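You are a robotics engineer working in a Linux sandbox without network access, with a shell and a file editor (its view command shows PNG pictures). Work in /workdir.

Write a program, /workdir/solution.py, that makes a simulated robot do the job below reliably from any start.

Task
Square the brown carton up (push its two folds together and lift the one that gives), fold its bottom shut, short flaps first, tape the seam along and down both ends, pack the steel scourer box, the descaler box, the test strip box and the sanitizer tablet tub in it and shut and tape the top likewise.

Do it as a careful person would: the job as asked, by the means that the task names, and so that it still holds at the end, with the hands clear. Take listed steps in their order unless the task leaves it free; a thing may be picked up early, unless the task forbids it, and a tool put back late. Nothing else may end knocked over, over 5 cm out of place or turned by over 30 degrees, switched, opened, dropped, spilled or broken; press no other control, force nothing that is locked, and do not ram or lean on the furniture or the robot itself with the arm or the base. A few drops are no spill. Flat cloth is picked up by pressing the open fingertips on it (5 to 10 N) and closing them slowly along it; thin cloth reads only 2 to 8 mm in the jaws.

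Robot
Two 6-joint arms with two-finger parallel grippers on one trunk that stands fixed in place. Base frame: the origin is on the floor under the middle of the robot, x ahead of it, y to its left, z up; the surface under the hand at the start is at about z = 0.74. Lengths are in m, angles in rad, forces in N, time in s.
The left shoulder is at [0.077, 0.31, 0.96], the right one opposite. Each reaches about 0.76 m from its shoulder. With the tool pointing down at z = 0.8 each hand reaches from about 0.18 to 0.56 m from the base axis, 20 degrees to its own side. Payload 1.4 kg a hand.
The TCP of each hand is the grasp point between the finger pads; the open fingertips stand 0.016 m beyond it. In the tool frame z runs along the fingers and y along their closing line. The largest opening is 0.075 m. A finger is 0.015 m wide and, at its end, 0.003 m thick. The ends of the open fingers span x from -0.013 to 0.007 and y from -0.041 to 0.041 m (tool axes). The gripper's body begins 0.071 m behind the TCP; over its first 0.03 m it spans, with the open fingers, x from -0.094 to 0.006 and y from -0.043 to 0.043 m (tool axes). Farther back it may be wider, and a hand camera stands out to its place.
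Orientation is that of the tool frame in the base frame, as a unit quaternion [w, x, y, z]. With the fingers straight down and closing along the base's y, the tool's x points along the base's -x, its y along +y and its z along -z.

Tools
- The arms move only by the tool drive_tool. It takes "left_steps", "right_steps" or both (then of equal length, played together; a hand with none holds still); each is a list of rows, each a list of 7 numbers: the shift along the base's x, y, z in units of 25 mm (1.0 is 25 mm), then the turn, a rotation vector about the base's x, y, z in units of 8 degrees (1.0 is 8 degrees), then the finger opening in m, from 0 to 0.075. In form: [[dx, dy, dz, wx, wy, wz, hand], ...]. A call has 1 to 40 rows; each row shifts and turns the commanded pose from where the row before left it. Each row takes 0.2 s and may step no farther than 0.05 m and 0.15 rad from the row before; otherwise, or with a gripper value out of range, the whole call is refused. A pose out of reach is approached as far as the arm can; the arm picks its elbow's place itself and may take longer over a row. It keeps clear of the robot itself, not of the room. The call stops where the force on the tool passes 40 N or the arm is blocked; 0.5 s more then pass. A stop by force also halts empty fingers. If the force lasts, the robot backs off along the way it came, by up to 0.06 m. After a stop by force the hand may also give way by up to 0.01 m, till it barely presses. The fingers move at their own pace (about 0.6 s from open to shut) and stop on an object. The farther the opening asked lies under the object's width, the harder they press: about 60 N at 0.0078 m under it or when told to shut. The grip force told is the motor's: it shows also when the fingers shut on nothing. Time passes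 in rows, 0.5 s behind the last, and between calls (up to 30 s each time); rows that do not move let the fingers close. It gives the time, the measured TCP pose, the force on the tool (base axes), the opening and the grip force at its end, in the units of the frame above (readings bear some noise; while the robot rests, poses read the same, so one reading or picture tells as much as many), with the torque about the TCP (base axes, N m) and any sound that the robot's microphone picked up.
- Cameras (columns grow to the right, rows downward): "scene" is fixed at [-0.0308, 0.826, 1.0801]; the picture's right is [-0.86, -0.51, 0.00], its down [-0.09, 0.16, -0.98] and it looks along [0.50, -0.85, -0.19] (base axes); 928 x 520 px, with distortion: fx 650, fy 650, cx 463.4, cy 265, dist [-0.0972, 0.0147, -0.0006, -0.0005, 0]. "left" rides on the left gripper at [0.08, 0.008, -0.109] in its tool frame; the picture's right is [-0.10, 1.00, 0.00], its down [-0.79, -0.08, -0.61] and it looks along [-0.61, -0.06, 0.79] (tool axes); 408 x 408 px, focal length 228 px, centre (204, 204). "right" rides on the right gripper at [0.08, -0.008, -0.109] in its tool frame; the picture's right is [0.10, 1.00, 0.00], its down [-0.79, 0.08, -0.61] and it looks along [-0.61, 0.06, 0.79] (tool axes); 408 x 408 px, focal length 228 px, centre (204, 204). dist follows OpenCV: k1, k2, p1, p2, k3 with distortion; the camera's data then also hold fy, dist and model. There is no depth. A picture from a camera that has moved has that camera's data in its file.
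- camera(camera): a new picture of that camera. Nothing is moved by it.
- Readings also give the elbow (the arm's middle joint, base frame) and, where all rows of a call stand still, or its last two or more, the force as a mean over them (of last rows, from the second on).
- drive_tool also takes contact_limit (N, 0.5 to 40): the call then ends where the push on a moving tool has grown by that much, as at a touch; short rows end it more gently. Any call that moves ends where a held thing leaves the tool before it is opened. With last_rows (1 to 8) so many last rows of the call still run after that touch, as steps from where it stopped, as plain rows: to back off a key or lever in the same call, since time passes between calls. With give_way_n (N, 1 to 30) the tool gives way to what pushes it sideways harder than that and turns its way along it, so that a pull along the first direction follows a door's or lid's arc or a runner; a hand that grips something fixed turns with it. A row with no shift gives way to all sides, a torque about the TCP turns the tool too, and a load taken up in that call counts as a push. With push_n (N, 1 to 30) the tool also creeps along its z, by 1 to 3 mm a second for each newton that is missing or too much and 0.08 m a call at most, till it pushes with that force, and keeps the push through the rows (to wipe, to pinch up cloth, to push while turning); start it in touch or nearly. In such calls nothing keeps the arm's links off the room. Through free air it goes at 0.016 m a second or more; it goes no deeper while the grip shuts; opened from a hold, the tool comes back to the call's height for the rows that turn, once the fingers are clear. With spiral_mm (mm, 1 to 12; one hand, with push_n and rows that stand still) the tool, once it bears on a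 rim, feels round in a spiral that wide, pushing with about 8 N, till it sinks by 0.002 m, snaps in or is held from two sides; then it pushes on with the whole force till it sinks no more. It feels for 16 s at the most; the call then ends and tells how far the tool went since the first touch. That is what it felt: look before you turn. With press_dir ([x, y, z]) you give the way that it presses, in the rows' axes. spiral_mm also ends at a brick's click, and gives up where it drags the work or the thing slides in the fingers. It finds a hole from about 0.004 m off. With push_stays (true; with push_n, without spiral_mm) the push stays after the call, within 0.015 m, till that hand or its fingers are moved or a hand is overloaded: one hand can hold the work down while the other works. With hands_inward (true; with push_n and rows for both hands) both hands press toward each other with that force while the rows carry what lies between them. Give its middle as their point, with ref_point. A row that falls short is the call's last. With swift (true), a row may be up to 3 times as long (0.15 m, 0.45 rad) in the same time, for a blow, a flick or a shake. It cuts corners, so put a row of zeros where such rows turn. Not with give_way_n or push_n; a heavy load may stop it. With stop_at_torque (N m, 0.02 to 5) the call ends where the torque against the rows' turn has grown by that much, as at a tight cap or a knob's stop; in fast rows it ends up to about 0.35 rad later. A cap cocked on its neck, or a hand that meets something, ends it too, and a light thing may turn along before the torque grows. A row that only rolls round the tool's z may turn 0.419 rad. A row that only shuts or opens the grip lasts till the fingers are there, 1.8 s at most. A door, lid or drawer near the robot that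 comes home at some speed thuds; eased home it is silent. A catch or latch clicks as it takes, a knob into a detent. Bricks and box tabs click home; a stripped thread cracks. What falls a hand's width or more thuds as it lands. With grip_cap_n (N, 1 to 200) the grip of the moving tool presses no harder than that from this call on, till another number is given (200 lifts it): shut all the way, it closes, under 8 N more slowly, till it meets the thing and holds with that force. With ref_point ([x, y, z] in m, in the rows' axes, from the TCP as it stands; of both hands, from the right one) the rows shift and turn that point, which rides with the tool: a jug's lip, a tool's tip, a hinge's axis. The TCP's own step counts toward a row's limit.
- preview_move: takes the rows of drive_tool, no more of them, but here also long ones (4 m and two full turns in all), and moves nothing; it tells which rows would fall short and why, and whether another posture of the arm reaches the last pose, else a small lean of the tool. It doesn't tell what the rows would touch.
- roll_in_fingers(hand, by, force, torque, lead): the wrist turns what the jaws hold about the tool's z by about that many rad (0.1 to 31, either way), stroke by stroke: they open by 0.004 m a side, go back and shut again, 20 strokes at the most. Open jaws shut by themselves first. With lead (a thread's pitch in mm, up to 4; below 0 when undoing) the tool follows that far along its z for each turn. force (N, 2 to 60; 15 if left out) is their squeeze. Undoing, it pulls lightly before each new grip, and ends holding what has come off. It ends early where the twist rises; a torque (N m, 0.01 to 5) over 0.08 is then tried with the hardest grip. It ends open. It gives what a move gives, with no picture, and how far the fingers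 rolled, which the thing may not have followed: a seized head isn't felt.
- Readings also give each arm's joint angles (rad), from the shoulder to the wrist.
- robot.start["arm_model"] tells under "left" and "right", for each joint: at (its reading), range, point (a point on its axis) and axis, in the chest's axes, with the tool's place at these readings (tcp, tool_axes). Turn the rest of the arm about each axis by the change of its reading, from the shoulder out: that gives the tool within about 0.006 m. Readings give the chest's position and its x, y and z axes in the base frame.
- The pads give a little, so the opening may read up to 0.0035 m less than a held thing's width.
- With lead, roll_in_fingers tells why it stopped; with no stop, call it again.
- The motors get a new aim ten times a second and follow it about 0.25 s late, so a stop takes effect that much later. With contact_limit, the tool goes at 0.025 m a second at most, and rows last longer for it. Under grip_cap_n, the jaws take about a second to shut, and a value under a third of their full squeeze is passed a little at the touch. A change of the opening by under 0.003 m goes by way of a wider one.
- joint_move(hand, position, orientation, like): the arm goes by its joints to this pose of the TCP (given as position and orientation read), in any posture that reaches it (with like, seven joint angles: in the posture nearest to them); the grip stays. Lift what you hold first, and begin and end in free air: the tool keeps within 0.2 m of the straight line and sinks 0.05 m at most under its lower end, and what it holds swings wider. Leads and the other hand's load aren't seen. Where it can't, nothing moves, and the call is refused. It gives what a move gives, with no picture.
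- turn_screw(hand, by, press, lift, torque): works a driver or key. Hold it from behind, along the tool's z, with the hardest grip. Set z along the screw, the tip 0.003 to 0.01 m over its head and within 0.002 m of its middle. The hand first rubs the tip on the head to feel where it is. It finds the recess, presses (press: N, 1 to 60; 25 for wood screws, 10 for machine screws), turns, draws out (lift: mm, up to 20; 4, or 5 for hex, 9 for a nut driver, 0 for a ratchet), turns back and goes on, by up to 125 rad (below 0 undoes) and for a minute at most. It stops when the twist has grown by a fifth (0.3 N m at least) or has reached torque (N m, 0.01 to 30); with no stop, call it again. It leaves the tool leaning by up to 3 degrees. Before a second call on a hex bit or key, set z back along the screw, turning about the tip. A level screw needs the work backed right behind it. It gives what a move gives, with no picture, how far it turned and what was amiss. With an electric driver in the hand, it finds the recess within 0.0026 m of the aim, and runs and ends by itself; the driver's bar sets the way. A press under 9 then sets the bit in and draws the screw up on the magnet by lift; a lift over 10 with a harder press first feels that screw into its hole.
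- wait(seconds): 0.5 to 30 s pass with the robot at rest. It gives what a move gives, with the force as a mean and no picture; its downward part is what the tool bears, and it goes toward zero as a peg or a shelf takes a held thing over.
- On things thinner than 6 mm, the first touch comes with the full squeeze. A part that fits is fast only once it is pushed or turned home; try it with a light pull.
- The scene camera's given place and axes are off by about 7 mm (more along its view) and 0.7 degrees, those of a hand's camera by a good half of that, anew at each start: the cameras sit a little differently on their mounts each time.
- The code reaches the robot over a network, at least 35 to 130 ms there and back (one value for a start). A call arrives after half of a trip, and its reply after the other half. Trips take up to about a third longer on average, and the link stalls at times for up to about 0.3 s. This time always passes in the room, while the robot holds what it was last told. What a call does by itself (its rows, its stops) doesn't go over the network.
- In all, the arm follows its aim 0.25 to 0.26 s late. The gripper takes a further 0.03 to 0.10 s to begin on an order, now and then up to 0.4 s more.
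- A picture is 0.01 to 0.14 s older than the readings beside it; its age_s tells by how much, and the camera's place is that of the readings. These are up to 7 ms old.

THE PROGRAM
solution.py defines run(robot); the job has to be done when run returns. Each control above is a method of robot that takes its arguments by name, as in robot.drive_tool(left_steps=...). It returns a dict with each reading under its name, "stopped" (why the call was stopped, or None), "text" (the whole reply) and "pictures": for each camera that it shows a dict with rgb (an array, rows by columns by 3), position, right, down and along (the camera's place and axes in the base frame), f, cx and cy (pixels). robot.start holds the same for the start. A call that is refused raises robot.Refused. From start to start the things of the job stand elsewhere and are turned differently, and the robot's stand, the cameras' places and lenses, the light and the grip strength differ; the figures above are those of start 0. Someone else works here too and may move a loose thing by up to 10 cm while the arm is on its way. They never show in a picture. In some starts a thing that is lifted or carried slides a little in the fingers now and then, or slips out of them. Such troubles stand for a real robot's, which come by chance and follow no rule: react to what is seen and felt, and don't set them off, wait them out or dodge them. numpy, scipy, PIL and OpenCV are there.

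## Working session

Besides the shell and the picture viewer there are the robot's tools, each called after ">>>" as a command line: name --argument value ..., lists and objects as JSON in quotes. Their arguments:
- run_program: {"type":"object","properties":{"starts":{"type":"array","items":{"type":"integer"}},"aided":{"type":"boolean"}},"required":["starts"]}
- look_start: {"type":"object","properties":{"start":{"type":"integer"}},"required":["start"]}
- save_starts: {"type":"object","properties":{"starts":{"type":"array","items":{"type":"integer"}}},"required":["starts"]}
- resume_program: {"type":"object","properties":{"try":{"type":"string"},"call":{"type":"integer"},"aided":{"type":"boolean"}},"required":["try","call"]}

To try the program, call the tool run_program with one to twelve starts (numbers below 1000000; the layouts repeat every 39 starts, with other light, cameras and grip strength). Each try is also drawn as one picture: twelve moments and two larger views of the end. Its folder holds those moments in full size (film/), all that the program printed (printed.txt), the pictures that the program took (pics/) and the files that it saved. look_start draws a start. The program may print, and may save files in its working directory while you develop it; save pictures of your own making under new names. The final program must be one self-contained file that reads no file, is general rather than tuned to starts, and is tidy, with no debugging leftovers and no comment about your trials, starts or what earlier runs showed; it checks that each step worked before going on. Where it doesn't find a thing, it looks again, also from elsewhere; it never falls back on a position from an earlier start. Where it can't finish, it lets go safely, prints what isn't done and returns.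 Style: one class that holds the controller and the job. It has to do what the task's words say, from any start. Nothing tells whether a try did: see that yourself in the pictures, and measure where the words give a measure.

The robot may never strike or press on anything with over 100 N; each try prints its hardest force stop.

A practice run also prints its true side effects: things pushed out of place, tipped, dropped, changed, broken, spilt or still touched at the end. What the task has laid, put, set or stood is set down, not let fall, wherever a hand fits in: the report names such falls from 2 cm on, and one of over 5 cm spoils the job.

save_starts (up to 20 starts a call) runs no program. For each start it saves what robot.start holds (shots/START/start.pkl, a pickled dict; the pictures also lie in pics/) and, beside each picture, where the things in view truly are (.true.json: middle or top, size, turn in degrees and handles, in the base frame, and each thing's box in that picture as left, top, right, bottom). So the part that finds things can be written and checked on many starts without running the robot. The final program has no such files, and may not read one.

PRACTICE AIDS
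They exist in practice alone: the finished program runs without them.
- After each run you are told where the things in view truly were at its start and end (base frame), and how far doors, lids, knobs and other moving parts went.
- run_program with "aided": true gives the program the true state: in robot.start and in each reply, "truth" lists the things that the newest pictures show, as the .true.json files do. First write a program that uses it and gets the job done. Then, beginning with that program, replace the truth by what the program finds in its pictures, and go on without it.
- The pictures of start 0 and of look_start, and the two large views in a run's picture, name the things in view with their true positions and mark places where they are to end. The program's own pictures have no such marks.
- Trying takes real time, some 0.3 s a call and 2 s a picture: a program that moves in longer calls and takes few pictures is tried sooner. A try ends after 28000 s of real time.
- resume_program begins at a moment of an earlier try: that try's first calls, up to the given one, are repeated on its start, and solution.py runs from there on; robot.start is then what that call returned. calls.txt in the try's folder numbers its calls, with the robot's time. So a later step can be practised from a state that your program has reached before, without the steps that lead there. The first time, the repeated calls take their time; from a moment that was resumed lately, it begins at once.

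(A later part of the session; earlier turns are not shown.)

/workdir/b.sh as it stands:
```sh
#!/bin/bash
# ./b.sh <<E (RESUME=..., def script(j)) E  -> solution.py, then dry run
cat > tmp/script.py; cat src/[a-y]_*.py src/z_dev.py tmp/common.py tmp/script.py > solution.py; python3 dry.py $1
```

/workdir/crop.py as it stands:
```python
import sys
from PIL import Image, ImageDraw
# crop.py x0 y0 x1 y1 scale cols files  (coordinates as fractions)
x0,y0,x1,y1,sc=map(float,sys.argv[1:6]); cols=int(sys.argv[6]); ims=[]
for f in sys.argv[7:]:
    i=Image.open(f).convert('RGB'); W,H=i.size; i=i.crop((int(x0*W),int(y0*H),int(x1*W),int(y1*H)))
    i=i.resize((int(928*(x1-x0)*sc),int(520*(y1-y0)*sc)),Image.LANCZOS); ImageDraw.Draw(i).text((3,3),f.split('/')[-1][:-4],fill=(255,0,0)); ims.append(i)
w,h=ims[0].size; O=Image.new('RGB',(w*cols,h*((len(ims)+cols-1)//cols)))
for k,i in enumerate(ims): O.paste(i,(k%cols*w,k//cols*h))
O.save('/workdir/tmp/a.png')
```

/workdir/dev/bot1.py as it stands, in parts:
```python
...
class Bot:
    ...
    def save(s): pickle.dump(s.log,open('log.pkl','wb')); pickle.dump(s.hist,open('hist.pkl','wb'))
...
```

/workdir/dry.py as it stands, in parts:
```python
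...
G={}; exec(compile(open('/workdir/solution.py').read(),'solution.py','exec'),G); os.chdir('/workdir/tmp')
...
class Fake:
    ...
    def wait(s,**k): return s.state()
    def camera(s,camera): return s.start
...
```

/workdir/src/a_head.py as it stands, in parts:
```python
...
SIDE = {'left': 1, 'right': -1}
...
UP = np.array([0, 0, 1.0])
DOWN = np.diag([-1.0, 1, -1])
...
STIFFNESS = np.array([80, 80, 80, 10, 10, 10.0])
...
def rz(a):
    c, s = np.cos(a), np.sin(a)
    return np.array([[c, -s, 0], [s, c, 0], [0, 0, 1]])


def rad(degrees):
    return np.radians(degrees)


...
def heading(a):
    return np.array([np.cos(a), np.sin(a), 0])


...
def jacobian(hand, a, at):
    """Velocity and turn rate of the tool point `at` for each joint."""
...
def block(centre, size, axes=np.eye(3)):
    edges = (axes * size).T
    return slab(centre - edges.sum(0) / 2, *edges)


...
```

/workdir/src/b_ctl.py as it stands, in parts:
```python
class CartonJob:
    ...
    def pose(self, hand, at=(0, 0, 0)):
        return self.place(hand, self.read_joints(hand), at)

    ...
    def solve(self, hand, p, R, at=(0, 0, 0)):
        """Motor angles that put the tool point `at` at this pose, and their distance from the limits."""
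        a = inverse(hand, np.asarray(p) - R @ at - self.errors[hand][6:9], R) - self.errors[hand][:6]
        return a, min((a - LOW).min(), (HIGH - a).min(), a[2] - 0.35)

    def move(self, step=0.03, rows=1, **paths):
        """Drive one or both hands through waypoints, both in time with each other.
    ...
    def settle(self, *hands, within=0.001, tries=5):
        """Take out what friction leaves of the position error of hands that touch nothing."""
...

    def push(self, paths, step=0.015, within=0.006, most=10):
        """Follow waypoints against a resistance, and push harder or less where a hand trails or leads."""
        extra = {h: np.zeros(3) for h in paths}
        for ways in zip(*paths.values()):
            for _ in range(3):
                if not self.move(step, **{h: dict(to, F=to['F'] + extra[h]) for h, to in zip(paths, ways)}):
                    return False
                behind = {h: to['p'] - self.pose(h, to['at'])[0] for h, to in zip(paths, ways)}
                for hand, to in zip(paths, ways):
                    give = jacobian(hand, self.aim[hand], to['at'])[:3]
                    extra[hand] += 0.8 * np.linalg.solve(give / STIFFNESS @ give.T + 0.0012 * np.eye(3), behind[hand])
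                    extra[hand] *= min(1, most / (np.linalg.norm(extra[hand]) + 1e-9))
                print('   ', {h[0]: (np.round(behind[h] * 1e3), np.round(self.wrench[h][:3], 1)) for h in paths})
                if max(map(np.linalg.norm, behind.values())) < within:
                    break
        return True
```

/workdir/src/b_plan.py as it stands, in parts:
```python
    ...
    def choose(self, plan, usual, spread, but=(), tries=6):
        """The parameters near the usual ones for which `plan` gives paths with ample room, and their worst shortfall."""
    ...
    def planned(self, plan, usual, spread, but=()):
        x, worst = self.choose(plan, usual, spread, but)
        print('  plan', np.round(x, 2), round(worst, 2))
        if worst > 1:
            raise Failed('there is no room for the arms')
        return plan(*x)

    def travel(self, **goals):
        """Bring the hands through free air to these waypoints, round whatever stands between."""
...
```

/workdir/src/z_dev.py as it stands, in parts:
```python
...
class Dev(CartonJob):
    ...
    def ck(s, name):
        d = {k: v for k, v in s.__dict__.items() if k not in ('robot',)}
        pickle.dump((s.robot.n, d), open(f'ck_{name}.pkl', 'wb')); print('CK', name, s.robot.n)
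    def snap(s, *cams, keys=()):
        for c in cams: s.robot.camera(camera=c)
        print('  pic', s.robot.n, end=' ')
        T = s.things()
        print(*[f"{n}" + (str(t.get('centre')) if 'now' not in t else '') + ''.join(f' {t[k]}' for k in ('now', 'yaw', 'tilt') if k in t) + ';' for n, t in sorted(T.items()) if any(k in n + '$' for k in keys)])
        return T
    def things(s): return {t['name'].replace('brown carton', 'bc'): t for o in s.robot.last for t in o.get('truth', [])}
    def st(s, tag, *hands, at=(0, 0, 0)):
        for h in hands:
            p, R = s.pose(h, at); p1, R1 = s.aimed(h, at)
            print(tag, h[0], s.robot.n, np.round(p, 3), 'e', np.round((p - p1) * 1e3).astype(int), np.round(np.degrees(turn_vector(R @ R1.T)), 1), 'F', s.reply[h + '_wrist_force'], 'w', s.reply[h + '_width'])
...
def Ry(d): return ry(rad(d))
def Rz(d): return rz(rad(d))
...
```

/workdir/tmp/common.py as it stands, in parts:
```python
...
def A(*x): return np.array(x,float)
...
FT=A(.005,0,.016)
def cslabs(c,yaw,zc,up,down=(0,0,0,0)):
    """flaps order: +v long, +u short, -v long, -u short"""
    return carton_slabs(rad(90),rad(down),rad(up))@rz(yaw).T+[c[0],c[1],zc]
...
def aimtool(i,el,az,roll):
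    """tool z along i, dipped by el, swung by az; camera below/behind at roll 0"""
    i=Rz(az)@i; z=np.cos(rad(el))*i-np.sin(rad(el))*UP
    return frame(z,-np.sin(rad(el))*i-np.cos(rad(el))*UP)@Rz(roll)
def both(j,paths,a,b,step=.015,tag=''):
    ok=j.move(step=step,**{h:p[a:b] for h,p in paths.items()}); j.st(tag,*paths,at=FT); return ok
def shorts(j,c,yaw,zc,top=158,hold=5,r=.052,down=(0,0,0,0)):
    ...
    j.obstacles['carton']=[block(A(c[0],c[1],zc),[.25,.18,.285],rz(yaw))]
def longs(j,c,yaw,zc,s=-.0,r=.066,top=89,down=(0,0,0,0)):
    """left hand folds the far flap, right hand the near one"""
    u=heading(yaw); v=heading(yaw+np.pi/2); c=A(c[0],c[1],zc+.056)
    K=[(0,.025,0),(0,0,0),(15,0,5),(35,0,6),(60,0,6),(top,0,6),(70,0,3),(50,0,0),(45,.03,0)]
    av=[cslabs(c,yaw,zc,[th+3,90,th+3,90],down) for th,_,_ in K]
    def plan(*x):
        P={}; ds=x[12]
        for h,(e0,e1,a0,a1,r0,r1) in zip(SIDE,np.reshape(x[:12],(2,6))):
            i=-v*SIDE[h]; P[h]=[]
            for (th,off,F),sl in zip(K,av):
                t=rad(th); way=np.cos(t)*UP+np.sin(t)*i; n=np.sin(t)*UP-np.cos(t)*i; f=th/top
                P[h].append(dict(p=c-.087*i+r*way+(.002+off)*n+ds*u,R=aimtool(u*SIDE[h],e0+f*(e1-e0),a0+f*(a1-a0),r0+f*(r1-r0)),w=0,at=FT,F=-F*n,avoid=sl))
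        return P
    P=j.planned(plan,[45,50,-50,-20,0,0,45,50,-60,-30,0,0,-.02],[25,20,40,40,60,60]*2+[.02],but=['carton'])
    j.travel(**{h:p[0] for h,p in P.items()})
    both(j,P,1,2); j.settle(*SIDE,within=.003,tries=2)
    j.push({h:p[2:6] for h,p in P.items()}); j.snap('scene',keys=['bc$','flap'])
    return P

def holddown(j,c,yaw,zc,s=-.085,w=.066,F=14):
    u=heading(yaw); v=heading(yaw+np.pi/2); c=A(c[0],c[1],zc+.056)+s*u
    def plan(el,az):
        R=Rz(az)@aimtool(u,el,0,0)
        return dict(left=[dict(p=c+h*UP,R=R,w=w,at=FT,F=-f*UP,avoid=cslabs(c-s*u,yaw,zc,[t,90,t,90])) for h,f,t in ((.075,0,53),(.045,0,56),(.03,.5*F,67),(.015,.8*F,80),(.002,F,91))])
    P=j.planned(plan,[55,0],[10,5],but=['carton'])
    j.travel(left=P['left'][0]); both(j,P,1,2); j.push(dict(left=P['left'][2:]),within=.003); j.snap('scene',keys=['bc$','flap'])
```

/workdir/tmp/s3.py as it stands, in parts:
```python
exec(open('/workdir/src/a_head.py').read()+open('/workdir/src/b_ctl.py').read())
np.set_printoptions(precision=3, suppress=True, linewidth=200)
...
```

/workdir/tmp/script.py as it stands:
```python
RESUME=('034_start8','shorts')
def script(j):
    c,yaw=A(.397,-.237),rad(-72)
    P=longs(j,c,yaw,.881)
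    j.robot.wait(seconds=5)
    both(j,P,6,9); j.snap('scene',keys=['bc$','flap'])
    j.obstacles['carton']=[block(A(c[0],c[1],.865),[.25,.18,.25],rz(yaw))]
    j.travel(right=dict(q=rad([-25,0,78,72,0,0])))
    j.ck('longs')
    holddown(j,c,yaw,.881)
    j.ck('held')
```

```bash
cd /workdir && head -24 runs/035_start8/printed.txt | cut -c1-220; ls runs/035_start8/film; python3 crop.py .35 .1 .85 .7 1.1 3 runs/035_start8/film/0[4-9]* runs/035_start8/film/10*
```

```text
  plan [ 35.5   28.24   3.78 -37.23 -53.66  34.83  42.67  42.4  -60.87 -32.79   5.08  17.18  -0.04] 0.22
  plan [ 0.02 -0.03 -0.02 -0.02  0.01 -0.   -0.03  0.01 -0.    0.01 -0.01  0.01 -0.01 -0.04 -0.    0.07  0.    0.01  0.01  0.05  0.   -0.08 -0.   -0.03] 0.05
 l 75 [ 0.472 -0.169  0.997] e [ 2  4 -6] [0.9 0.6 0.9] F [6.4, -4.7, 1.9] w 0.0
 r 75 [ 0.296 -0.229  0.998] e [-5  0 -5] [-0.   2.  -0.2] F [-4.2, -1.6, -1.9] w 0.0
    {'l': (array([-5., -3.,  1.]), array([-4.6, -1.5, -1.3])), 'r': (array([ 0., -0.,  3.]), array([ 4.6,  1.5, -1.3]))}
    {'l': (array([-5., -1., -0.]), array([-5.1, -1.8, -3.4])), 'r': (array([ 2., -0.,  2.]), array([ 4.4,  1.3, -2.7]))}
    {'l': (array([31.,  5., 12.]), array([-3.7, -1.3, -5.2])), 'r': (array([-1., -2., -2.]), array([ 2.6,  0.6, -4. ]))}
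    {'l': (array([32.,  2., 17.]), array([-1.2, -0.7, -4.4])), 'r': (array([-3., -2., -2.]), array([ 2.5,  0.3, -4.3]))}
    {'l': (array([17., -0., 13.]), array([ 1.4, -0.4, -3.3])), 'r': (array([-7., -3., -3.]), array([ 2.1, -0.1, -4.4]))}
    {'l': (array([-40., -11.,  -5.]), array([ 5.5,  0.7, -3.2])), 'r': (array([20.,  8., 18.]), array([-1.4, -1.5, -5.3]))}
    {'l': (array([-28.,  -8.,  -2.]), array([ 2.1, -0.5, -3.5])), 'r': (array([15.,  7., 15.]), array([ 0.2, -0.7, -2.8]))}
    {'l': (array([-10.,  -6.,  -0.]), array([-0.4, -1.4, -3.6])), 'r': (array([ 9.,  4., 10.]), array([ 1.4,  0.1, -0.8]))}
  pic 86 bc[0.379, -0.236, 0.881] -65.0 88; bc back bottom flap 26.9; bc back top flap 0.9; bc front bottom flap 22.1; bc front top flap 2.7; bc left bottom flap 97.1; bc left top flap -0.0; bc right bottom flap 92.6;
 l 88 [ 0.447 -0.185  1.009] e [ 1 -4  3] [-0.7 -1.   0.1] F [-6.7, 4.4, -2.6] w 0.0
 r 88 [ 0.325 -0.221  1.005] e [ 0 -1 -1] [-0.3  0.   0.2] F [-0.4, 1.4, -2.3] w 0.0
  pic 89 bc[0.387, -0.246, 0.881] -55.0 90; bc back bottom flap 28.4; bc back top flap 0.9; bc front bottom flap 19.5; bc front top flap 1.2; bc left bottom flap 97.2; bc left top flap -0.0; bc right bottom flap 92.6; bc
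  plan [0. 0. 0. 0. 0. 0. 0. 0. 0. 0. 0. 0.] 0.0
CK longs 90
  plan [52.44  0.08] 0.0
  plan [ 0.   -0.02  0.02 -0.01 -0.    0.   -0.   -0.01  0.01 -0.   -0.   -0.  ] 0.01
 l 92 [ 0.37  -0.153  0.976] e [ 0  3 -6] [1.4 0.8 0.8] F [6.7, -6.7, 2.4] w 0.0658
    {'l': (array([ 3., -2.,  1.]), array([ 0.,  0., -7.]))}
    {'l': (array([ 3., -2.,  3.]), array([ 0.3, -0.2, -7. ]))}
    {'l': (array([ 2., -1.,  2.]), array([ 0.6, -0.3, -6.8]))}
00_141s.png
01_157s.png
02_169s.png
03_173s.png
04_193s.png
05_204s.png
06_204s.png
07_209s.png
08_219s.png
09_231s.png
10_234s.png
11_234s.png
```

View /workdir/tmp/a.png

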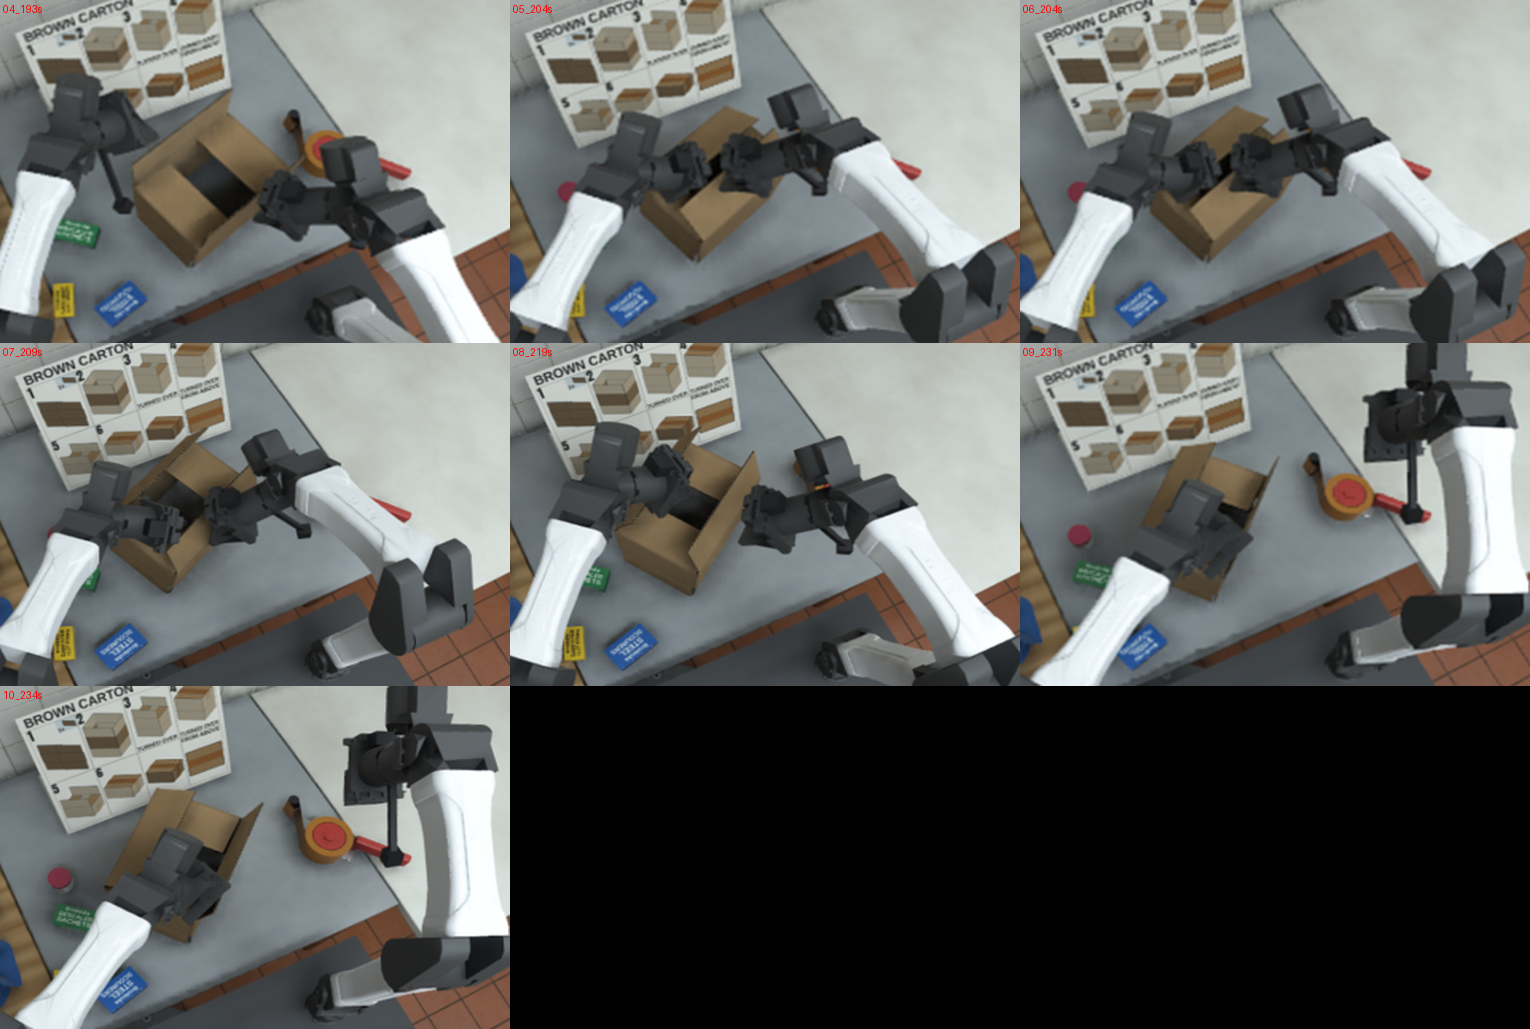

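```bash
cd /workdir
python3 - <<'E'
s=open('tmp/common.py').read()
a=s.index('def longs'); b=s.index('def holddown')
s=s[:a]+'''def longs(j,c,yaw,zc,r=.052,down=(0,0,0,0),probe=True):
    """left hand folds the far flap, right hand the near one"""
    u=heading(yaw); v=heading(yaw+np.pi/2); c=A(c[0],c[1],zc+.056)
    K=[(0,.025,0),(0,0,0),(10,0,5.5),(20,0,6.5),(30,0,6.5),(40,0,6),(50,0,6),(62,0,6),(75,0,6),(89,0,6),(70,0,2),(53,0,0),(50,.035,0)]
    av=[cslabs(c,yaw,zc,[th+3,90,th+3,90],down) for th,_,_ in K]
    def plan(*x):
        P={}; ds=x[12]
        for h,(e0,e1,a0,a1,r0,r1) in zip(SIDE,np.reshape(x[:12],(2,6))):
            i=-v*SIDE[h]; P[h]=[]
            for (th,off,F),sl in zip(K,av):
                t=rad(th); way=np.cos(t)*UP+np.sin(t)*i; n=np.sin(t)*UP-np.cos(t)*i; f=th/90
                P[h].append(dict(p=c-.087*i+r*way+(.002+off)*n+ds*u,R=aimtool(u*SIDE[h],e0+f*(e1-e0),a0+f*(a1-a0),r0+f*(r1-r0)),w=0,at=FT,F=-F*(n+.3*way*min(1,(90-th)/25)),avoid=sl))
        return P
    P=j.planned(plan,[45,50,-50,-20,0,0,45,50,-60,-30,0,0,-.02],[25,20,40,40,60,60]*2+[.02],but=['carton'])
    j.travel(**{h:p[0] for h,p in P.items()})
    both(j,P,1,2); j.settle(*SIDE,within=.003,tries=2)
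    for k in range(2,10):
        j.move(step=.01,**{h:p[k] for h,p in P.items()}); j.robot.camera(camera='scene'); T=j.things()
        print(K[k],*[np.round((j.pose(h,FT)[0]-P[h][k]['p'])@np.c_[u,v,UP]*1e3) for h in SIDE],*[T.get('bc '+n,{}).get('now') for n in('back bottom flap','front bottom flap','back top flap','front top flap')],T['bc']['centre'],T['bc']['yaw'])
    return P
'''+s[b:]
open('tmp/common.py','w').write(s)
E
./b.sh <<'E' | tail -3
RESUME=('034_start8','shorts')
def script(j):
    c,yaw=A(.397,-.237),rad(-72)
    P=longs(j,c,yaw,.881)
    j.ck('down')
    j.robot.wait(seconds=5)
    both(j,P,10,13); j.snap('scene',keys=['bc$','flap'])
    j.obstacles['carton']=[block(A(c[0],c[1],.865),[.25,.18,.25],rz(yaw))]
    j.travel(right=dict(q=rad([-25,0,78,72,0,0])))
    j.ck('longs')
E
```

```text
(89, 0, 6) [-0. -0.  0.] [-0.  0. -0.] None None None None [0.39, -0.25, 0.8] -90
  plan [ 0. -0. -0. -0.  0. -0.  0. -0. -0. -0.  0. -0.] 0.0
dry ok 12 calls 27 s {'left': (np.float64(0.2), 73, array([-35.,  61.,  31.,  35., -38., -52.])), 'right': (np.float64(0.28), 93, array([-25.,   0.,  78.,  72.,   0.,   0.]))}
```

>>> resume_program --try "034_start8" --call 73 --aided true

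```text
start 8: the program ran to its end; ended at 220 s after 24 calls; force stops 0; side effects: none; picture: runs/036_start8/film.png
truly, at the start (base frame, m): brown carton middle [0.39, -0.165, 0.742], turned -90.0 degrees; steel scourer box middle [0.263, 0.018, 0.762], turned 106.0 degrees; brown carton inside top [0.34, -0.165, 0.828], turned -90.0 degrees; descaler box middle [0.454, 0.034, 0.758], turned -130.0 degrees; test strip box middle [0.321, 0.119, 0.753], turned -21.0 degrees; sanitizer tablet tub middle [0.557, 0.027, 0.762], turned -147.0 degrees; brown carton front bottom flap middle [0.291, -0.165, 0.742], turned to 0.0 degrees (shut 90.0, open 0.0); brown carton left bottom flap middle [0.295, -0.13, 0.749], turned to 0.0 degrees (shut 90.0, open 0.0); brown carton back bottom flap middle [0.291, -0.335, 0.752], turned to 0.0 degrees (shut 90.0, open 0.0); brown carton left wall middle [0.39, -0.13, 0.749], turned to 2.0 degrees (shut 90.0, open 0.0); brown carton back wall middle [0.39, -0.335, 0.752], turned to 178.0 degrees (shut 90.0, open 0.0); brown carton front top flap middle [0.489, -0.165, 0.742], turned to 0.0 degrees (shut 90.0, open 0.0); brown carton left top flap middle [0.485, -0.13, 0.749], turned to 0.0 degrees (shut 90.0, open 0.0); brown carton back top flap middle [0.489, -0.335, 0.752], turned to 0.0 degrees (shut 90.0, open 0.0); blue tea towel middle [0.382, 0.302, 0.764], its own corners [[0.32, 0.398, 0.742], [0.338, 0.267, 0.741], [0.362, 0.2, 0.742], [0.518, 0.381, 0.742]], 27% lying open; red tape gun middle [0.399, -0.54, 0.769], turned 0.0 degrees
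truly, at the end (base frame, m): brown carton middle [0.293, -0.268, 0.881], turned -72.0 degrees; steel scourer box middle [0.263, 0.018, 0.762], turned 106.0 degrees; brown carton inside top [0.375, -0.241, 0.931], turned -72.0 degrees; descaler box middle [0.454, 0.034, 0.758], turned -130.0 degrees; test strip box middle [0.321, 0.119, 0.753], turned -21.0 degrees; brown carton back bottom flap middle [0.449, -0.224, 0.979], turned to 15.6 degrees (shut 90.0, open 0.0); brown carton left bottom flap middle [0.351, -0.169, 0.928], turned to 97.2 degrees (shut 90.0, open 0.0); brown carton back wall middle [0.46, -0.22, 0.881], turned to 92.3 degrees (shut 90.0, open 0.0); brown carton front bottom flap middle [0.325, -0.257, 0.964], turned to 51.9 degrees (shut 90.0, open 0.0); brown carton right bottom flap middle [0.402, -0.319, 0.931], turned to 92.8 degrees (shut 90.0, open 0.0); brown carton left wall middle [0.339, -0.128, 0.881], turned to 87.7 degrees (shut 90.0, open 0.0); brown carton right wall middle [0.414, -0.36, 0.881], turned to 87.7 degrees (shut 90.0, open 0.0); brown carton back top flap middle [0.46, -0.22, 0.783], turned to -0.7 degrees (shut 90.0, open 0.0); brown carton left top flap middle [0.339, -0.128, 0.787], turned to -0.0 degrees (shut 90.0, open 0.0); brown carton right top flap middle [0.414, -0.36, 0.787], turned to 0.0 degrees (shut 90.0, open 0.0); brown carton front top flap middle [0.294, -0.267, 0.783], turned to 2.0 degrees (shut 90.0, open 0.0)
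truly, parts that move: brown carton front bottom flap turns from 90 (shut) to 0 (open) degrees: 0 at the start, -1.5 to 89.9 on the way, 51.9 at the end; brown carton left bottom flap turns from 90 (shut) to 0 (open) degrees: 0 at the start, 0 to 97.6 on the way, 97.2 at the end; brown carton back bottom flap turns from 90 (shut) to 0 (open) degrees: 0 at the start, -1.5 to 31.1 on the way, 15.6 at the end; brown carton left wall turns from 90 (shut) to 0 (open) degrees: 2 at the start, 2 to 89.7 on the way, 87.7 at the end; brown carton back wall turns from 90 (shut) to 0 (open) degrees: 178 at the start, 90.3 to 178 on the way, 92.3 at the end; brown carton front top flap turns from 90 (shut) to 0 (open) degrees: 0 at the start, 0 to 2.5 on the way, 2 at the end; brown carton left top flap turns from 90 (shut) to 0 (open) degrees: 0 at the start, 0 to 0 on the way, -0 at the end; brown carton back top flap turns from 90 (shut) to 0 (open) degrees: 0 at the start, -1.7 to 0.7 on the way, -0.7 at the end
  plan [ 28.77  31.55  -8.29 -16.22 -78.6   22.1   41.75  43.06 -59.73 -29.24  -2.01  -8.32  -0.03] 0.05
  plan [ 0.05 -0.03 -0.03 -0.05  0.02 -0.01 -0.    0.   -0.    0.03 -0.02  0.   -0.01 -0.05 -0.    0.08  0.    0.01  0.01  0.05  0.01 -0.09 -0.   -0.01] 0.01
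 l 75 [ 0.474 -0.18   0.978] e [  1   3 -11] [1.3 1.1 0.9] F [7.0, -4.6, 0.6] w 0.0
 r 75 [ 0.3   -0.237  0.985] e [-4  1 -4] [-0.   1.5  0.2] F [-3.5, -1.1, -2.0] w 0.0
(10, 0, 5.5) [-1.  3. -7.] [ 1.  1. -5.] 9.1 11.0 0.7 0.1 [0.315, -0.262, 0.881] -74.0
(20, 0, 6.5) [-1.  9. -5.] [ 2. -2. -5.] 11.5 17.0 0.7 0.1 [0.315, -0.262, 0.881] -73.0
(30, 0, 6.5) [-2. 18. -9.] [ 3. -4. -4.] 11.9 25.0 0.1 0.8 [0.314, -0.262, 0.881] -73.0
(40, 0, 6) [-1. 22. -4.] [ 3. -6. -3.] 16.3 33.1 -0.8 1.7 [0.312, -0.262, 0.881] -73.0
(50, 0, 6) [-1. 26. -1.] [ 2. -7. -2.] 20.3 43.0 -1.0 1.9 [0.312, -0.262, 0.881] -73.0
(62, 0, 6) [ 1. 28.  9.] [ 3. -7. -3.] 24.4 58.6 -1.7 2.5 [0.31, -0.263, 0.881] -74.0
(75, 0, 6) [ 4. 24. 24.] [ 3. -9. -5.] 28.7 75.5 -1.7 2.5 [0.307, -0.263, 0.881] -76.0
(89, 0, 6) [ 8. 23. 43.] [ 3. -7. -4.] 30.9 89.9 0.4 0.4 [0.31, -0.262, 0.881] -76.0
CK down 93
 l 95 [ 0.457 -0.192  1.006] e [ 1 -3  7] [-0.8 -1.3  0.1] F [-6.8, 5.1, -1.2] w 0.0
 r 95 [ 0.322 -0.233  0.999] e [1 0 0] [-0.2 -0.2  0.3] F [-0.5, 1.5, -1.1] w 0.0
  pic 96 bc[0.293, -0.268, 0.881] -72.0 90; bc back bottom flap 15.6; bc back top flap -0.7; bc front bottom flap 51.9; bc front top flap 2.0; bc left bottom flap 97.2; bc left top flap -0.0; bc right bottom flap 92.8; bc right top flap 0.0;
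  plan [ 0. -0. -0. -0.  0. -0.  0. -0. -0. -0.  0. -0.] 0.0
CK longs 97
```

```bash
cd /workdir && python3 - <<'E'
s=open('src/b_ctl.py').read()
s=s[:s.index('    def push(')]+'''    def push(self, paths, step=0.012, within=0.005, most=6):
        """Follow waypoints against a resistance along their `way`, harder or softer where a hand trails or leads."""
        extra = dict.fromkeys(paths, 0.0)
        for ways in zip(*paths.values()):
            for _ in range(3):
                if not self.move(step, **{h: dict(to, F=to['F'] + extra[h] * to['way']) for h, to in zip(paths, ways)}):
                    return False
                behind = {h: (to['p'] - self.pose(h, to['at'])[0]) @ to['way'] for h, to in zip(paths, ways)}
                print('   ', {h[0]: (np.round(behind[h] * 1e3), np.round((to['p'] - self.pose(h, to['at'])[0])*1e3), np.round(extra[h], 1)) for h, to in zip(paths, ways)})
                for hand, to in zip(paths, ways):
                    give = to['way'] @ jacobian(hand, self.aim[hand], to['at'])[:3]
                    extra[hand] = np.clip(extra[hand] + 0.7 * behind[hand] / (give / STIFFNESS @ give), -most / 2, most)
                if max(behind.values()) < within:
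                    break
        return True
'''
open('src/b_ctl.py','w').write(s)
s=open('tmp/common.py').read()
s=s.replace("r=.052,down=(0,0,0,0),probe=True","r=.06,down=(0,0,0,0),probe=True")
s=s.replace("K=[(0,.025,0),(0,0,0),(10,0,5.5),(20,0,6.5),(30,0,6.5),(40,0,6),(50,0,6),(62,0,6),(75,0,6),(89,0,6),","K=[(0,.025,0),(0,0,0),(10,0,5),(20,0,5.5),(30,0,5.5),(40,0,5.5),(50,0,5.5),(62,0,5.5),(75,0,5.5),(89,0,5.5),")
s=s.replace("F=-F*(n+.3*way*min(1,(90-th)/25)),avoid=sl","F=-F*(n+.2*way*min(1,(90-th)/25)),way=-n,avoid=sl")
a=s.index("    for k in range(2,10):"); b=s.index("    return P\ndef holddown")
s=s[:a]+"    j.push({h:p[2:10] for h,p in P.items()}); j.snap('scene',keys=['bc$','flap'])\n"+s[b:]
s=s.replace("R=R,w=w,at=FT,F=-f*UP,","R=R,w=w,at=FT,F=-f*UP,way=-UP,").replace("for h,f,t in ((.075,0,53),(.045,0,56),(.03,.5*F,67),(.015,.8*F,80),(.002,F,91))","for h,f,t,w in ((.075,0,53,.066),(.044,0,56,.066),(.028,.7*F,69,.05),(.014,.9*F,81,.042),(.001,F,91,.04))").replace("s=-.085,w=.066,F=14","s=-.085,F=12").replace("within=.003); j.snap","within=.004); j.snap")
open('tmp/common.py','w').write(s)
E
./b.sh <<'E' | tail -1
RESUME=('034_start8','shorts')
def script(j):
    c,yaw=A(.397,-.237),rad(-72)
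    P=longs(j,c,yaw,.881)
    j.robot.wait(seconds=4)
    both(j,P,10,13); T=j.snap('scene',keys=['bc$','bottom flap'])
    if not j.dry: yaw=rad(T['bc']['yaw']); c=A(*T['bc']['centre'])+.087*heading(yaw+np.pi/2); print(c)
    j.obstacles['carton']=[block(A(c[0],c[1],.865),[.25,.18,.25],rz(yaw))]
    j.travel(right=dict(q=rad([-25,0,78,72,0,0])))
    j.ck('longs')
    holddown(j,c,yaw,.881)
    j.ck('held')
E
```

```text
dry ok 17 calls 33 s {'left': (np.float64(0.2), 86, array([-54.,  47.,  31.,  66., -10.,  15.])), 'right': (np.float64(0.25), 83, array([  -2.,   -3.,  118.,   58.,   44., -104.]))}
```

>>> resume_program --try "034_start8" --call 73 --aided true

```text
start 8: the program ran to its end; ended at 228 s after 27 calls; force stops 0; side effects: carton back bottom is still touched; carton front bottom is still touched; picture: runs/037_start8/film.png
truly, at the start (base frame, m): brown carton middle [0.39, -0.165, 0.742], turned -90.0 degrees; steel scourer box middle [0.263, 0.018, 0.762], turned 106.0 degrees; brown carton inside top [0.34, -0.165, 0.828], turned -90.0 degrees; descaler box middle [0.454, 0.034, 0.758], turned -130.0 degrees; test strip box middle [0.321, 0.119, 0.753], turned -21.0 degrees; sanitizer tablet tub middle [0.557, 0.027, 0.762], turned -147.0 degrees; brown carton front bottom flap middle [0.291, -0.165, 0.742], turned to 0.0 degrees (shut 90.0, open 0.0); brown carton left bottom flap middle [0.295, -0.13, 0.749], turned to 0.0 degrees (shut 90.0, open 0.0); brown carton back bottom flap middle [0.291, -0.335, 0.752], turned to 0.0 degrees (shut 90.0, open 0.0); brown carton left wall middle [0.39, -0.13, 0.749], turned to 2.0 degrees (shut 90.0, open 0.0); brown carton back wall middle [0.39, -0.335, 0.752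], turned to 178.0 degrees (shut 90.0, open 0.0); brown carton front top flap middle [0.489, -0.165, 0.742], turned to 0.0 degrees (shut 90.0, open 0.0); brown carton left top flap middle [0.485, -0.13, 0.749], turned to 0.0 degrees (shut 90.0, open 0.0); brown carton back top flap middle [0.489, -0.335, 0.752], turned to 0.0 degrees (shut 90.0, open 0.0); blue tea towel middle [0.382, 0.302, 0.764], its own corners [[0.32, 0.398, 0.742], [0.338, 0.267, 0.741], [0.362, 0.2, 0.742], [0.518, 0.381, 0.742]], 27% lying open; red tape gun middle [0.399, -0.54, 0.769], turned 0.0 degrees
truly, at the end (base frame, m): brown carton middle [0.316, -0.26, 0.881], turned -73.0 degrees; steel scourer box middle [0.263, 0.018, 0.762], turned 106.0 degrees; brown carton inside top [0.399, -0.235, 0.931], turned -73.0 degrees; descaler box middle [0.454, 0.034, 0.758], turned -130.0 degrees; sanitizer tablet tub middle [0.557, 0.027, 0.762], turned -147.0 degrees; brown carton left bottom flap middle [0.376, -0.163, 0.928], turned to 97.2 degrees (shut 90.0, open 0.0); brown carton left wall middle [0.365, -0.121, 0.881], turned to 87.7 degrees (shut 90.0, open 0.0); brown carton front bottom flap middle [0.357, -0.248, 0.937], turned to 90.4 degrees (shut 90.0, open 0.0); brown carton back bottom flap middle [0.443, -0.229, 0.937], turned to 90.3 degrees (shut 90.0, open 0.0); brown carton back wall middle [0.484, -0.216, 0.881], turned to 92.3 degrees (shut 90.0, open 0.0); brown carton left top flap middle [0.365, -0.122, 0.786], turned to -0.0 degrees (shut 90.0, open 0.0); brown carton right bottom flap middle [0.424, -0.313, 0.931], turned to 92.8 degrees (shut 90.0, open 0.0); brown carton front top flap middle [0.316, -0.26, 0.783], turned to 0.0 degrees (shut 90.0, open 0.0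); brown carton back top flap middle [0.483, -0.216, 0.783], turned to 1.1 degrees (shut 90.0, open 0.0); brown carton right wall middle [0.435, -0.355, 0.881], turned to 87.7 degrees (shut 90.0, open 0.0); brown carton right top flap middle [0.435, -0.355, 0.787], turned to 0.0 degrees (shut 90.0, open 0.0)
truly, parts that move: brown carton front bottom flap turns from 90 (shut) to 0 (open) degrees: 0 at the start, -1.5 to 90.4 on the way, 90.4 at the end; brown carton left bottom flap turns from 90 (shut) to 0 (open) degrees: 0 at the start, 0 to 97.6 on the way, 97.2 at the end; brown carton back bottom flap turns from 90 (shut) to 0 (open) degrees: 0 at the start, -1.5 to 90.3 on the way, 90.3 at the end; brown carton left wall turns from 90 (shut) to 0 (open) degrees: 2 at the start, 2 to 87.8 on the way, 87.7 at the end; brown carton back wall turns from 90 (shut) to 0 (open) degrees: 178 at the start, 92.2 to 178 on the way, 92.3 at the end; brown carton front top flap turns from 90 (shut) to 0 (open) degrees: 0 at the start, 0 to 2.8 on the way, 0 at the end; brown carton left top flap turns from 90 (shut) to 0 (open) degrees: 0 at the start, 0 to 0 on the way, -0 at the end; brown carton back top flap turns from 90 (shut) to 0 (open) degrees: 0 at the start, -1.9 to 1.1 on the way, 1.1 at the end
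l': (np.float64(4.0), array([-5., -1.,  2.]), np.float64(1.2)), 'r': (np.float64(0.0), array([1., 2., 3.]), np.float64(0.1))}
    {'l': (np.float64(-1.0), array([-0., -0.,  3.]), np.float64(1.6)), 'r': (np.float64(1.0), array([1., 3., 3.]), np.float64(0.2))}
    {'l': (np.float64(-0.0), array([-3., -2.,  5.]), np.float64(1.5)), 'r': (np.float64(-0.0), array([1., 4., 3.]), np.float64(0.4))}
    {'l': (np.float64(2.0), array([-9., -6.,  7.]), np.float64(1.5)), 'r': (np.float64(-0.0), array([1., 4., 2.]), np.float64(0.4))}
    {'l': (np.float64(6.0), array([-14.,  -6.,   2.]), np.float64(1.6)), 'r': (np.float64(-2.0), array([1., 4., 4.]), np.float64(0.2))}
    {'l': (np.float64(4.0), array([-14.,  -6.,   4.]), np.float64(2.0)), 'r': (np.float64(-2.0), array([2., 4., 4.]), np.float64(-0.7))}
    {'l': (np.float64(8.0), array([-20.,  -6.,  -3.]), np.float64(2.3)), 'r': (np.float64(-0.0), array([4., 5., 2.]), np.float64(-1.6))}
    {'l': (np.float64(4.0), array([-19.,  -7.,   1.]), np.float64(2.9)), 'r': (np.float64(-1.0), array([4., 5., 2.]), np.float64(-1.8))}
    {'l': (np.float64(-2.0), array([-10.,  -3.,   2.]), np.float64(3.2)), 'r': (np.float64(0.0), array([ 3.,  4., -0.]), np.float64(-2.1))}
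  pic 90 bc[0.313, -0.262, 0.881] -73.0 90; bc back bottom flap 90.3; bc back top flap -0.7; bc front bottom flap 85.9; bc front top flap 1.6; bc left bottom flap 97.3; bc left top flap -0.0; bc right bottom flap 92.8;
 l 92 [ 0.448 -0.188  1.004] e [-1 -2  0] [-0.5 -0.2  0.2] F [-7.4, 6.2, -3.2] w 0.0
 r 92 [ 0.326 -0.226  1.002] e [ 0  0 -1] [-0.4  0.1  0.6] F [0.0, 1.1, -2.0] w 0.0
  pic 93 bc[0.315, -0.261, 0.881] -73.0 90; bc back bottom flap 51.9; bc front bottom flap 48.9; bc left bottom flap 97.3; bc right bottom flap 92.8;
[ 0.3982 -0.2356  0.881 ]
  plan [0. 0. 0. 0. 0. 0. 0. 0. 0. 0. 0. 0.] 0.0
CK longs 94
  plan [52.28  0.1 ] 0.0
  plan [ 0.   -0.02  0.   -0.   -0.    0.    0.   -0.   -0.   -0.   -0.   -0.  ] 0.0
 l 96 [ 0.373 -0.153  0.981] e [-1  1  0] [0.5 0.1 0.1] F [4.7, -5.6, 4.0] w 0.066
    {'l': (np.float64(-8.0), array([ 2., -3.,  8.]), np.float64(0.0))}
    {'l': (np.float64(-13.0), array([ 3., -5., 13.]), np.float64(-0.9))}
    {'l': (np.float64(-2.0), array([ 3., -5.,  2.]), np.float64(-2.3))}
  pic 100 bc[0.316, -0.26, 0.881] -73.0 90; bc back bottom flap 90.3; bc back top flap 1.1; bc front bottom flap 90.4; bc front top flap 0.0; bc left bottom flap 97.2; bc left top flap -0.0; bc right bottom flap 92.8; bc right top flap 0.0;
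CK held 100
```

```bash
cd /workdir
python3 - <<'E'
from PIL import Image
import numpy as np
a=Image.open('runs/031_start8/pics/068_right.png').rotate(180).crop((100,240,300,408)).resize((800,672),Image.LANCZOS)
b=Image.open('runs/031_start8/pics/072_right.png').rotate(180).resize((672,672),Image.LANCZOS)
O=Image.new('RGB',(1472,672)); O.paste(a,(0,0)); O.paste(b,(800,0)); O=Image.fromarray((255*(np.array(O)/255)**.7).astype(np.uint8)); O.save('tmp/a.png')
E
```

```text
(no output)
```

View /workdir/tmp/a.png

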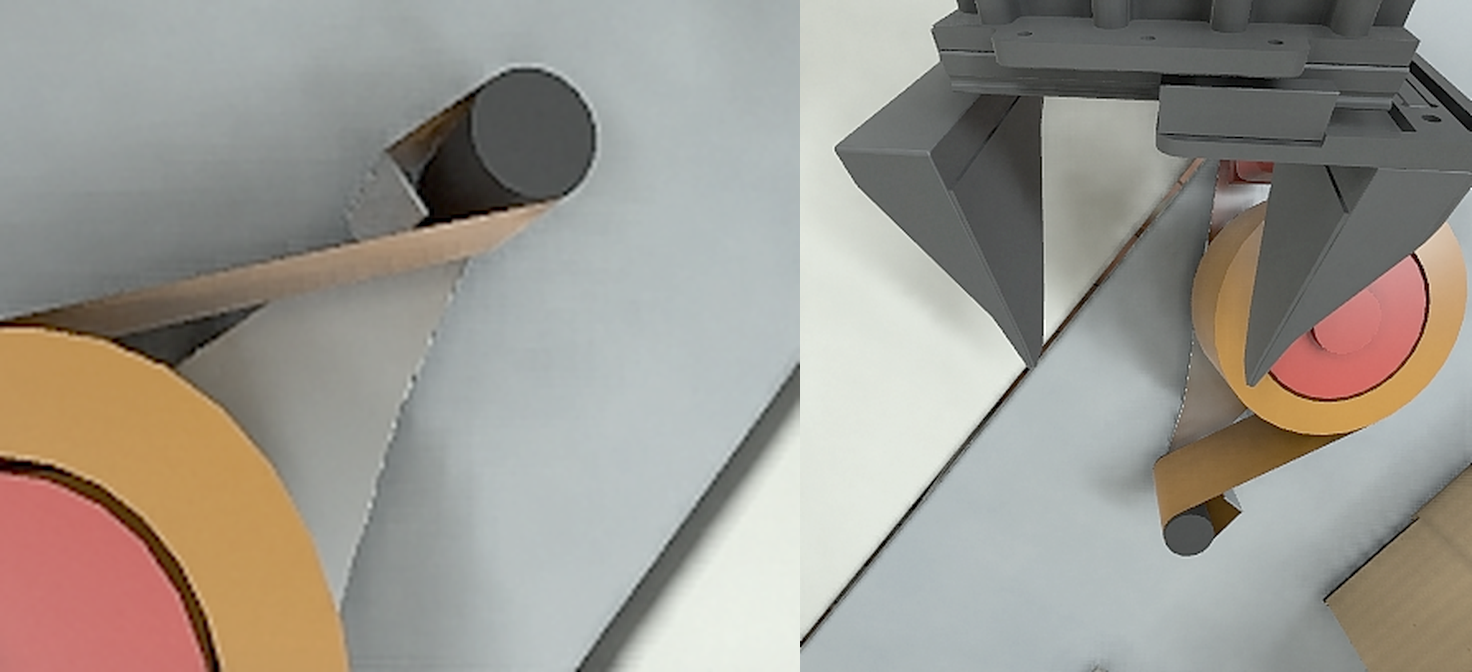

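```bash
cd /workdir && cat >> tmp/common.py <<'E'
def gunR(d,psi):
    c,s=np.cos(rad(psi)),np.sin(rad(psi)); return np.c_[-c*d-s*UP,-s*d+c*UP,np.cross(UP,d)]
def tapeplan(c,yaw,top,beta,gx,psis):
    d=-heading(yaw); c=A(c[0],c[1],top); T=Ry(-beta)@DOWN@Rz(180); at=T.T@(ROLLER-A(gx,-.017,-.005))
    p1,p2,p3,p4,p5=psis; E=.1235; r=.013
    K=[(-E-r-.03,-.045,p1,0,0),(-E-r,-.045,p1,0,0),(-E-r,-.045,p1,3,0),(-E-r,0,p1,3,1),(-E-.009,.009,(p1+p2)/2,3,-1.5),(-E+.015,r,p2,1,-4),(-.04,r,(2*p2+p3)/3,1,-4),(.04,r,(p2+2*p3)/3,1,-4),(E-.01,r,p3,1,-4),(E+.011,.01,p3,0,-2),(E+r+.003,-.005,p4,0,-1),(E+r+.003,-.07,p4,0,-1),(E+r+.003,-.075,p5,0,-2),(E+r+.04,-.075,p5,0,0)]
    return [dict(p=c+s*d+z*UP,R=gunR(d,psi)@T,at=at,F=fd*d+fz*UP) for s,z,psi,fd,fz in K]
E
./b.sh <<'E' | tail -8
RESUME=('037_start8','held')
def script(j):
    c,yaw=A(.399,-.235),rad(-73); g=A(.378,-.575,.769); G=Rz(40); gx=-.052
    aim=j.aim['left']; j.aim['left']=rad([60,0,78,72,0,0])
    def plan(beta,*psis):
        T=Ry(-beta)@DOWN@Rz(180)
        return dict(right=[dict(p=g+G@A(gx,-.017,-.005),R=G@T,w=.05)])
    x,worst=j.choose(lambda beta,*ps: dict(right=tapeplan(c,yaw,.939,beta,gx,ps)),[20,80,60,45,40,70],[12,3,8,8,3,3],but=['carton','gun']); print(x,worst)
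    j.aim['left']=aim
    beta=x[0]; T=Ry(-beta)@DOWN@Rz(180); H=A(gx,-.017,-.005); P=tapeplan(c,yaw,.939,beta,gx,x[1:]); j.P=P
    print([np.degrees(j.solve('right',w['p'],w['R'],w['at'])[0]).round() for w in P[::3]])
    j.travel(right=dict(p=g+G@(H+[-.02,0,.07]),R=G@T,w=.055))
    j.move(right=dict(p=g+G@H),step=.015); j.settle('right'); j.st('at','right')
    j.move(right=dict(w=0),rows=2); j.st('shut','right'); j.snap('right',keys=['gun'])
    j.payload['right']=(4.5,T.T@(A(.02,0,0)-H))
    j.move(right=dict(p=g+G@H+[0,0,.08]),step=.01); j.st('up','right'); j.snap('right',keys=['gun']); print(j.reply['right_ft_torque'])
    del j.obstacles['gun']
    at=P[0]['at']
    j.travel(right=dict(p=P[0]['p']+.04*heading(yaw)+.03*UP,R=P[0]['R'],at=at)); j.move(right=P[0]); j.st('near','right',at=at); j.settle('right'); j.st('near','right',at=at)
    print(j.snap('right','left','scene',keys=['gun'])['red tape gun'])
    j.ck('gunready')
E
```

```text
[20. 80. 60. 45. 40. 70.] 0.0
[array([-26., -16., 117.,  10.,  35., -25.]), array([-21., -19., 110.,  20.,  30., -22.]), array([ 37., -30., 122.,  14., -31., -26.]), array([ 74.,   3., 100.,  20., -68., -11.]), array([ 60., -16., 126.,   5., -48.,   1.])]
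  plan [0. 0. 0. 0. 0. 0. 0. 0. 0. 0. 0. 0.] 0.0
[0.01, 0.01, 0.0]
  plan [0. 0. 0. 0. 0. 0. 0. 0. 0. 0. 0. 0.] 0.0
{'now': 90.0, 'centre': [0.39, -0.25, 0.8], 'yaw': -90, 'tilt': 0}
dry ok 6 calls 17 s {'left': (np.float64(0.72), 105, array([-53.,  40.,  61.,  43., -11.,  16.])), 'right': (np.float64(0.52), 100, array([-64.,  47.,  78.,  58.,  17.,  75.]))}
```

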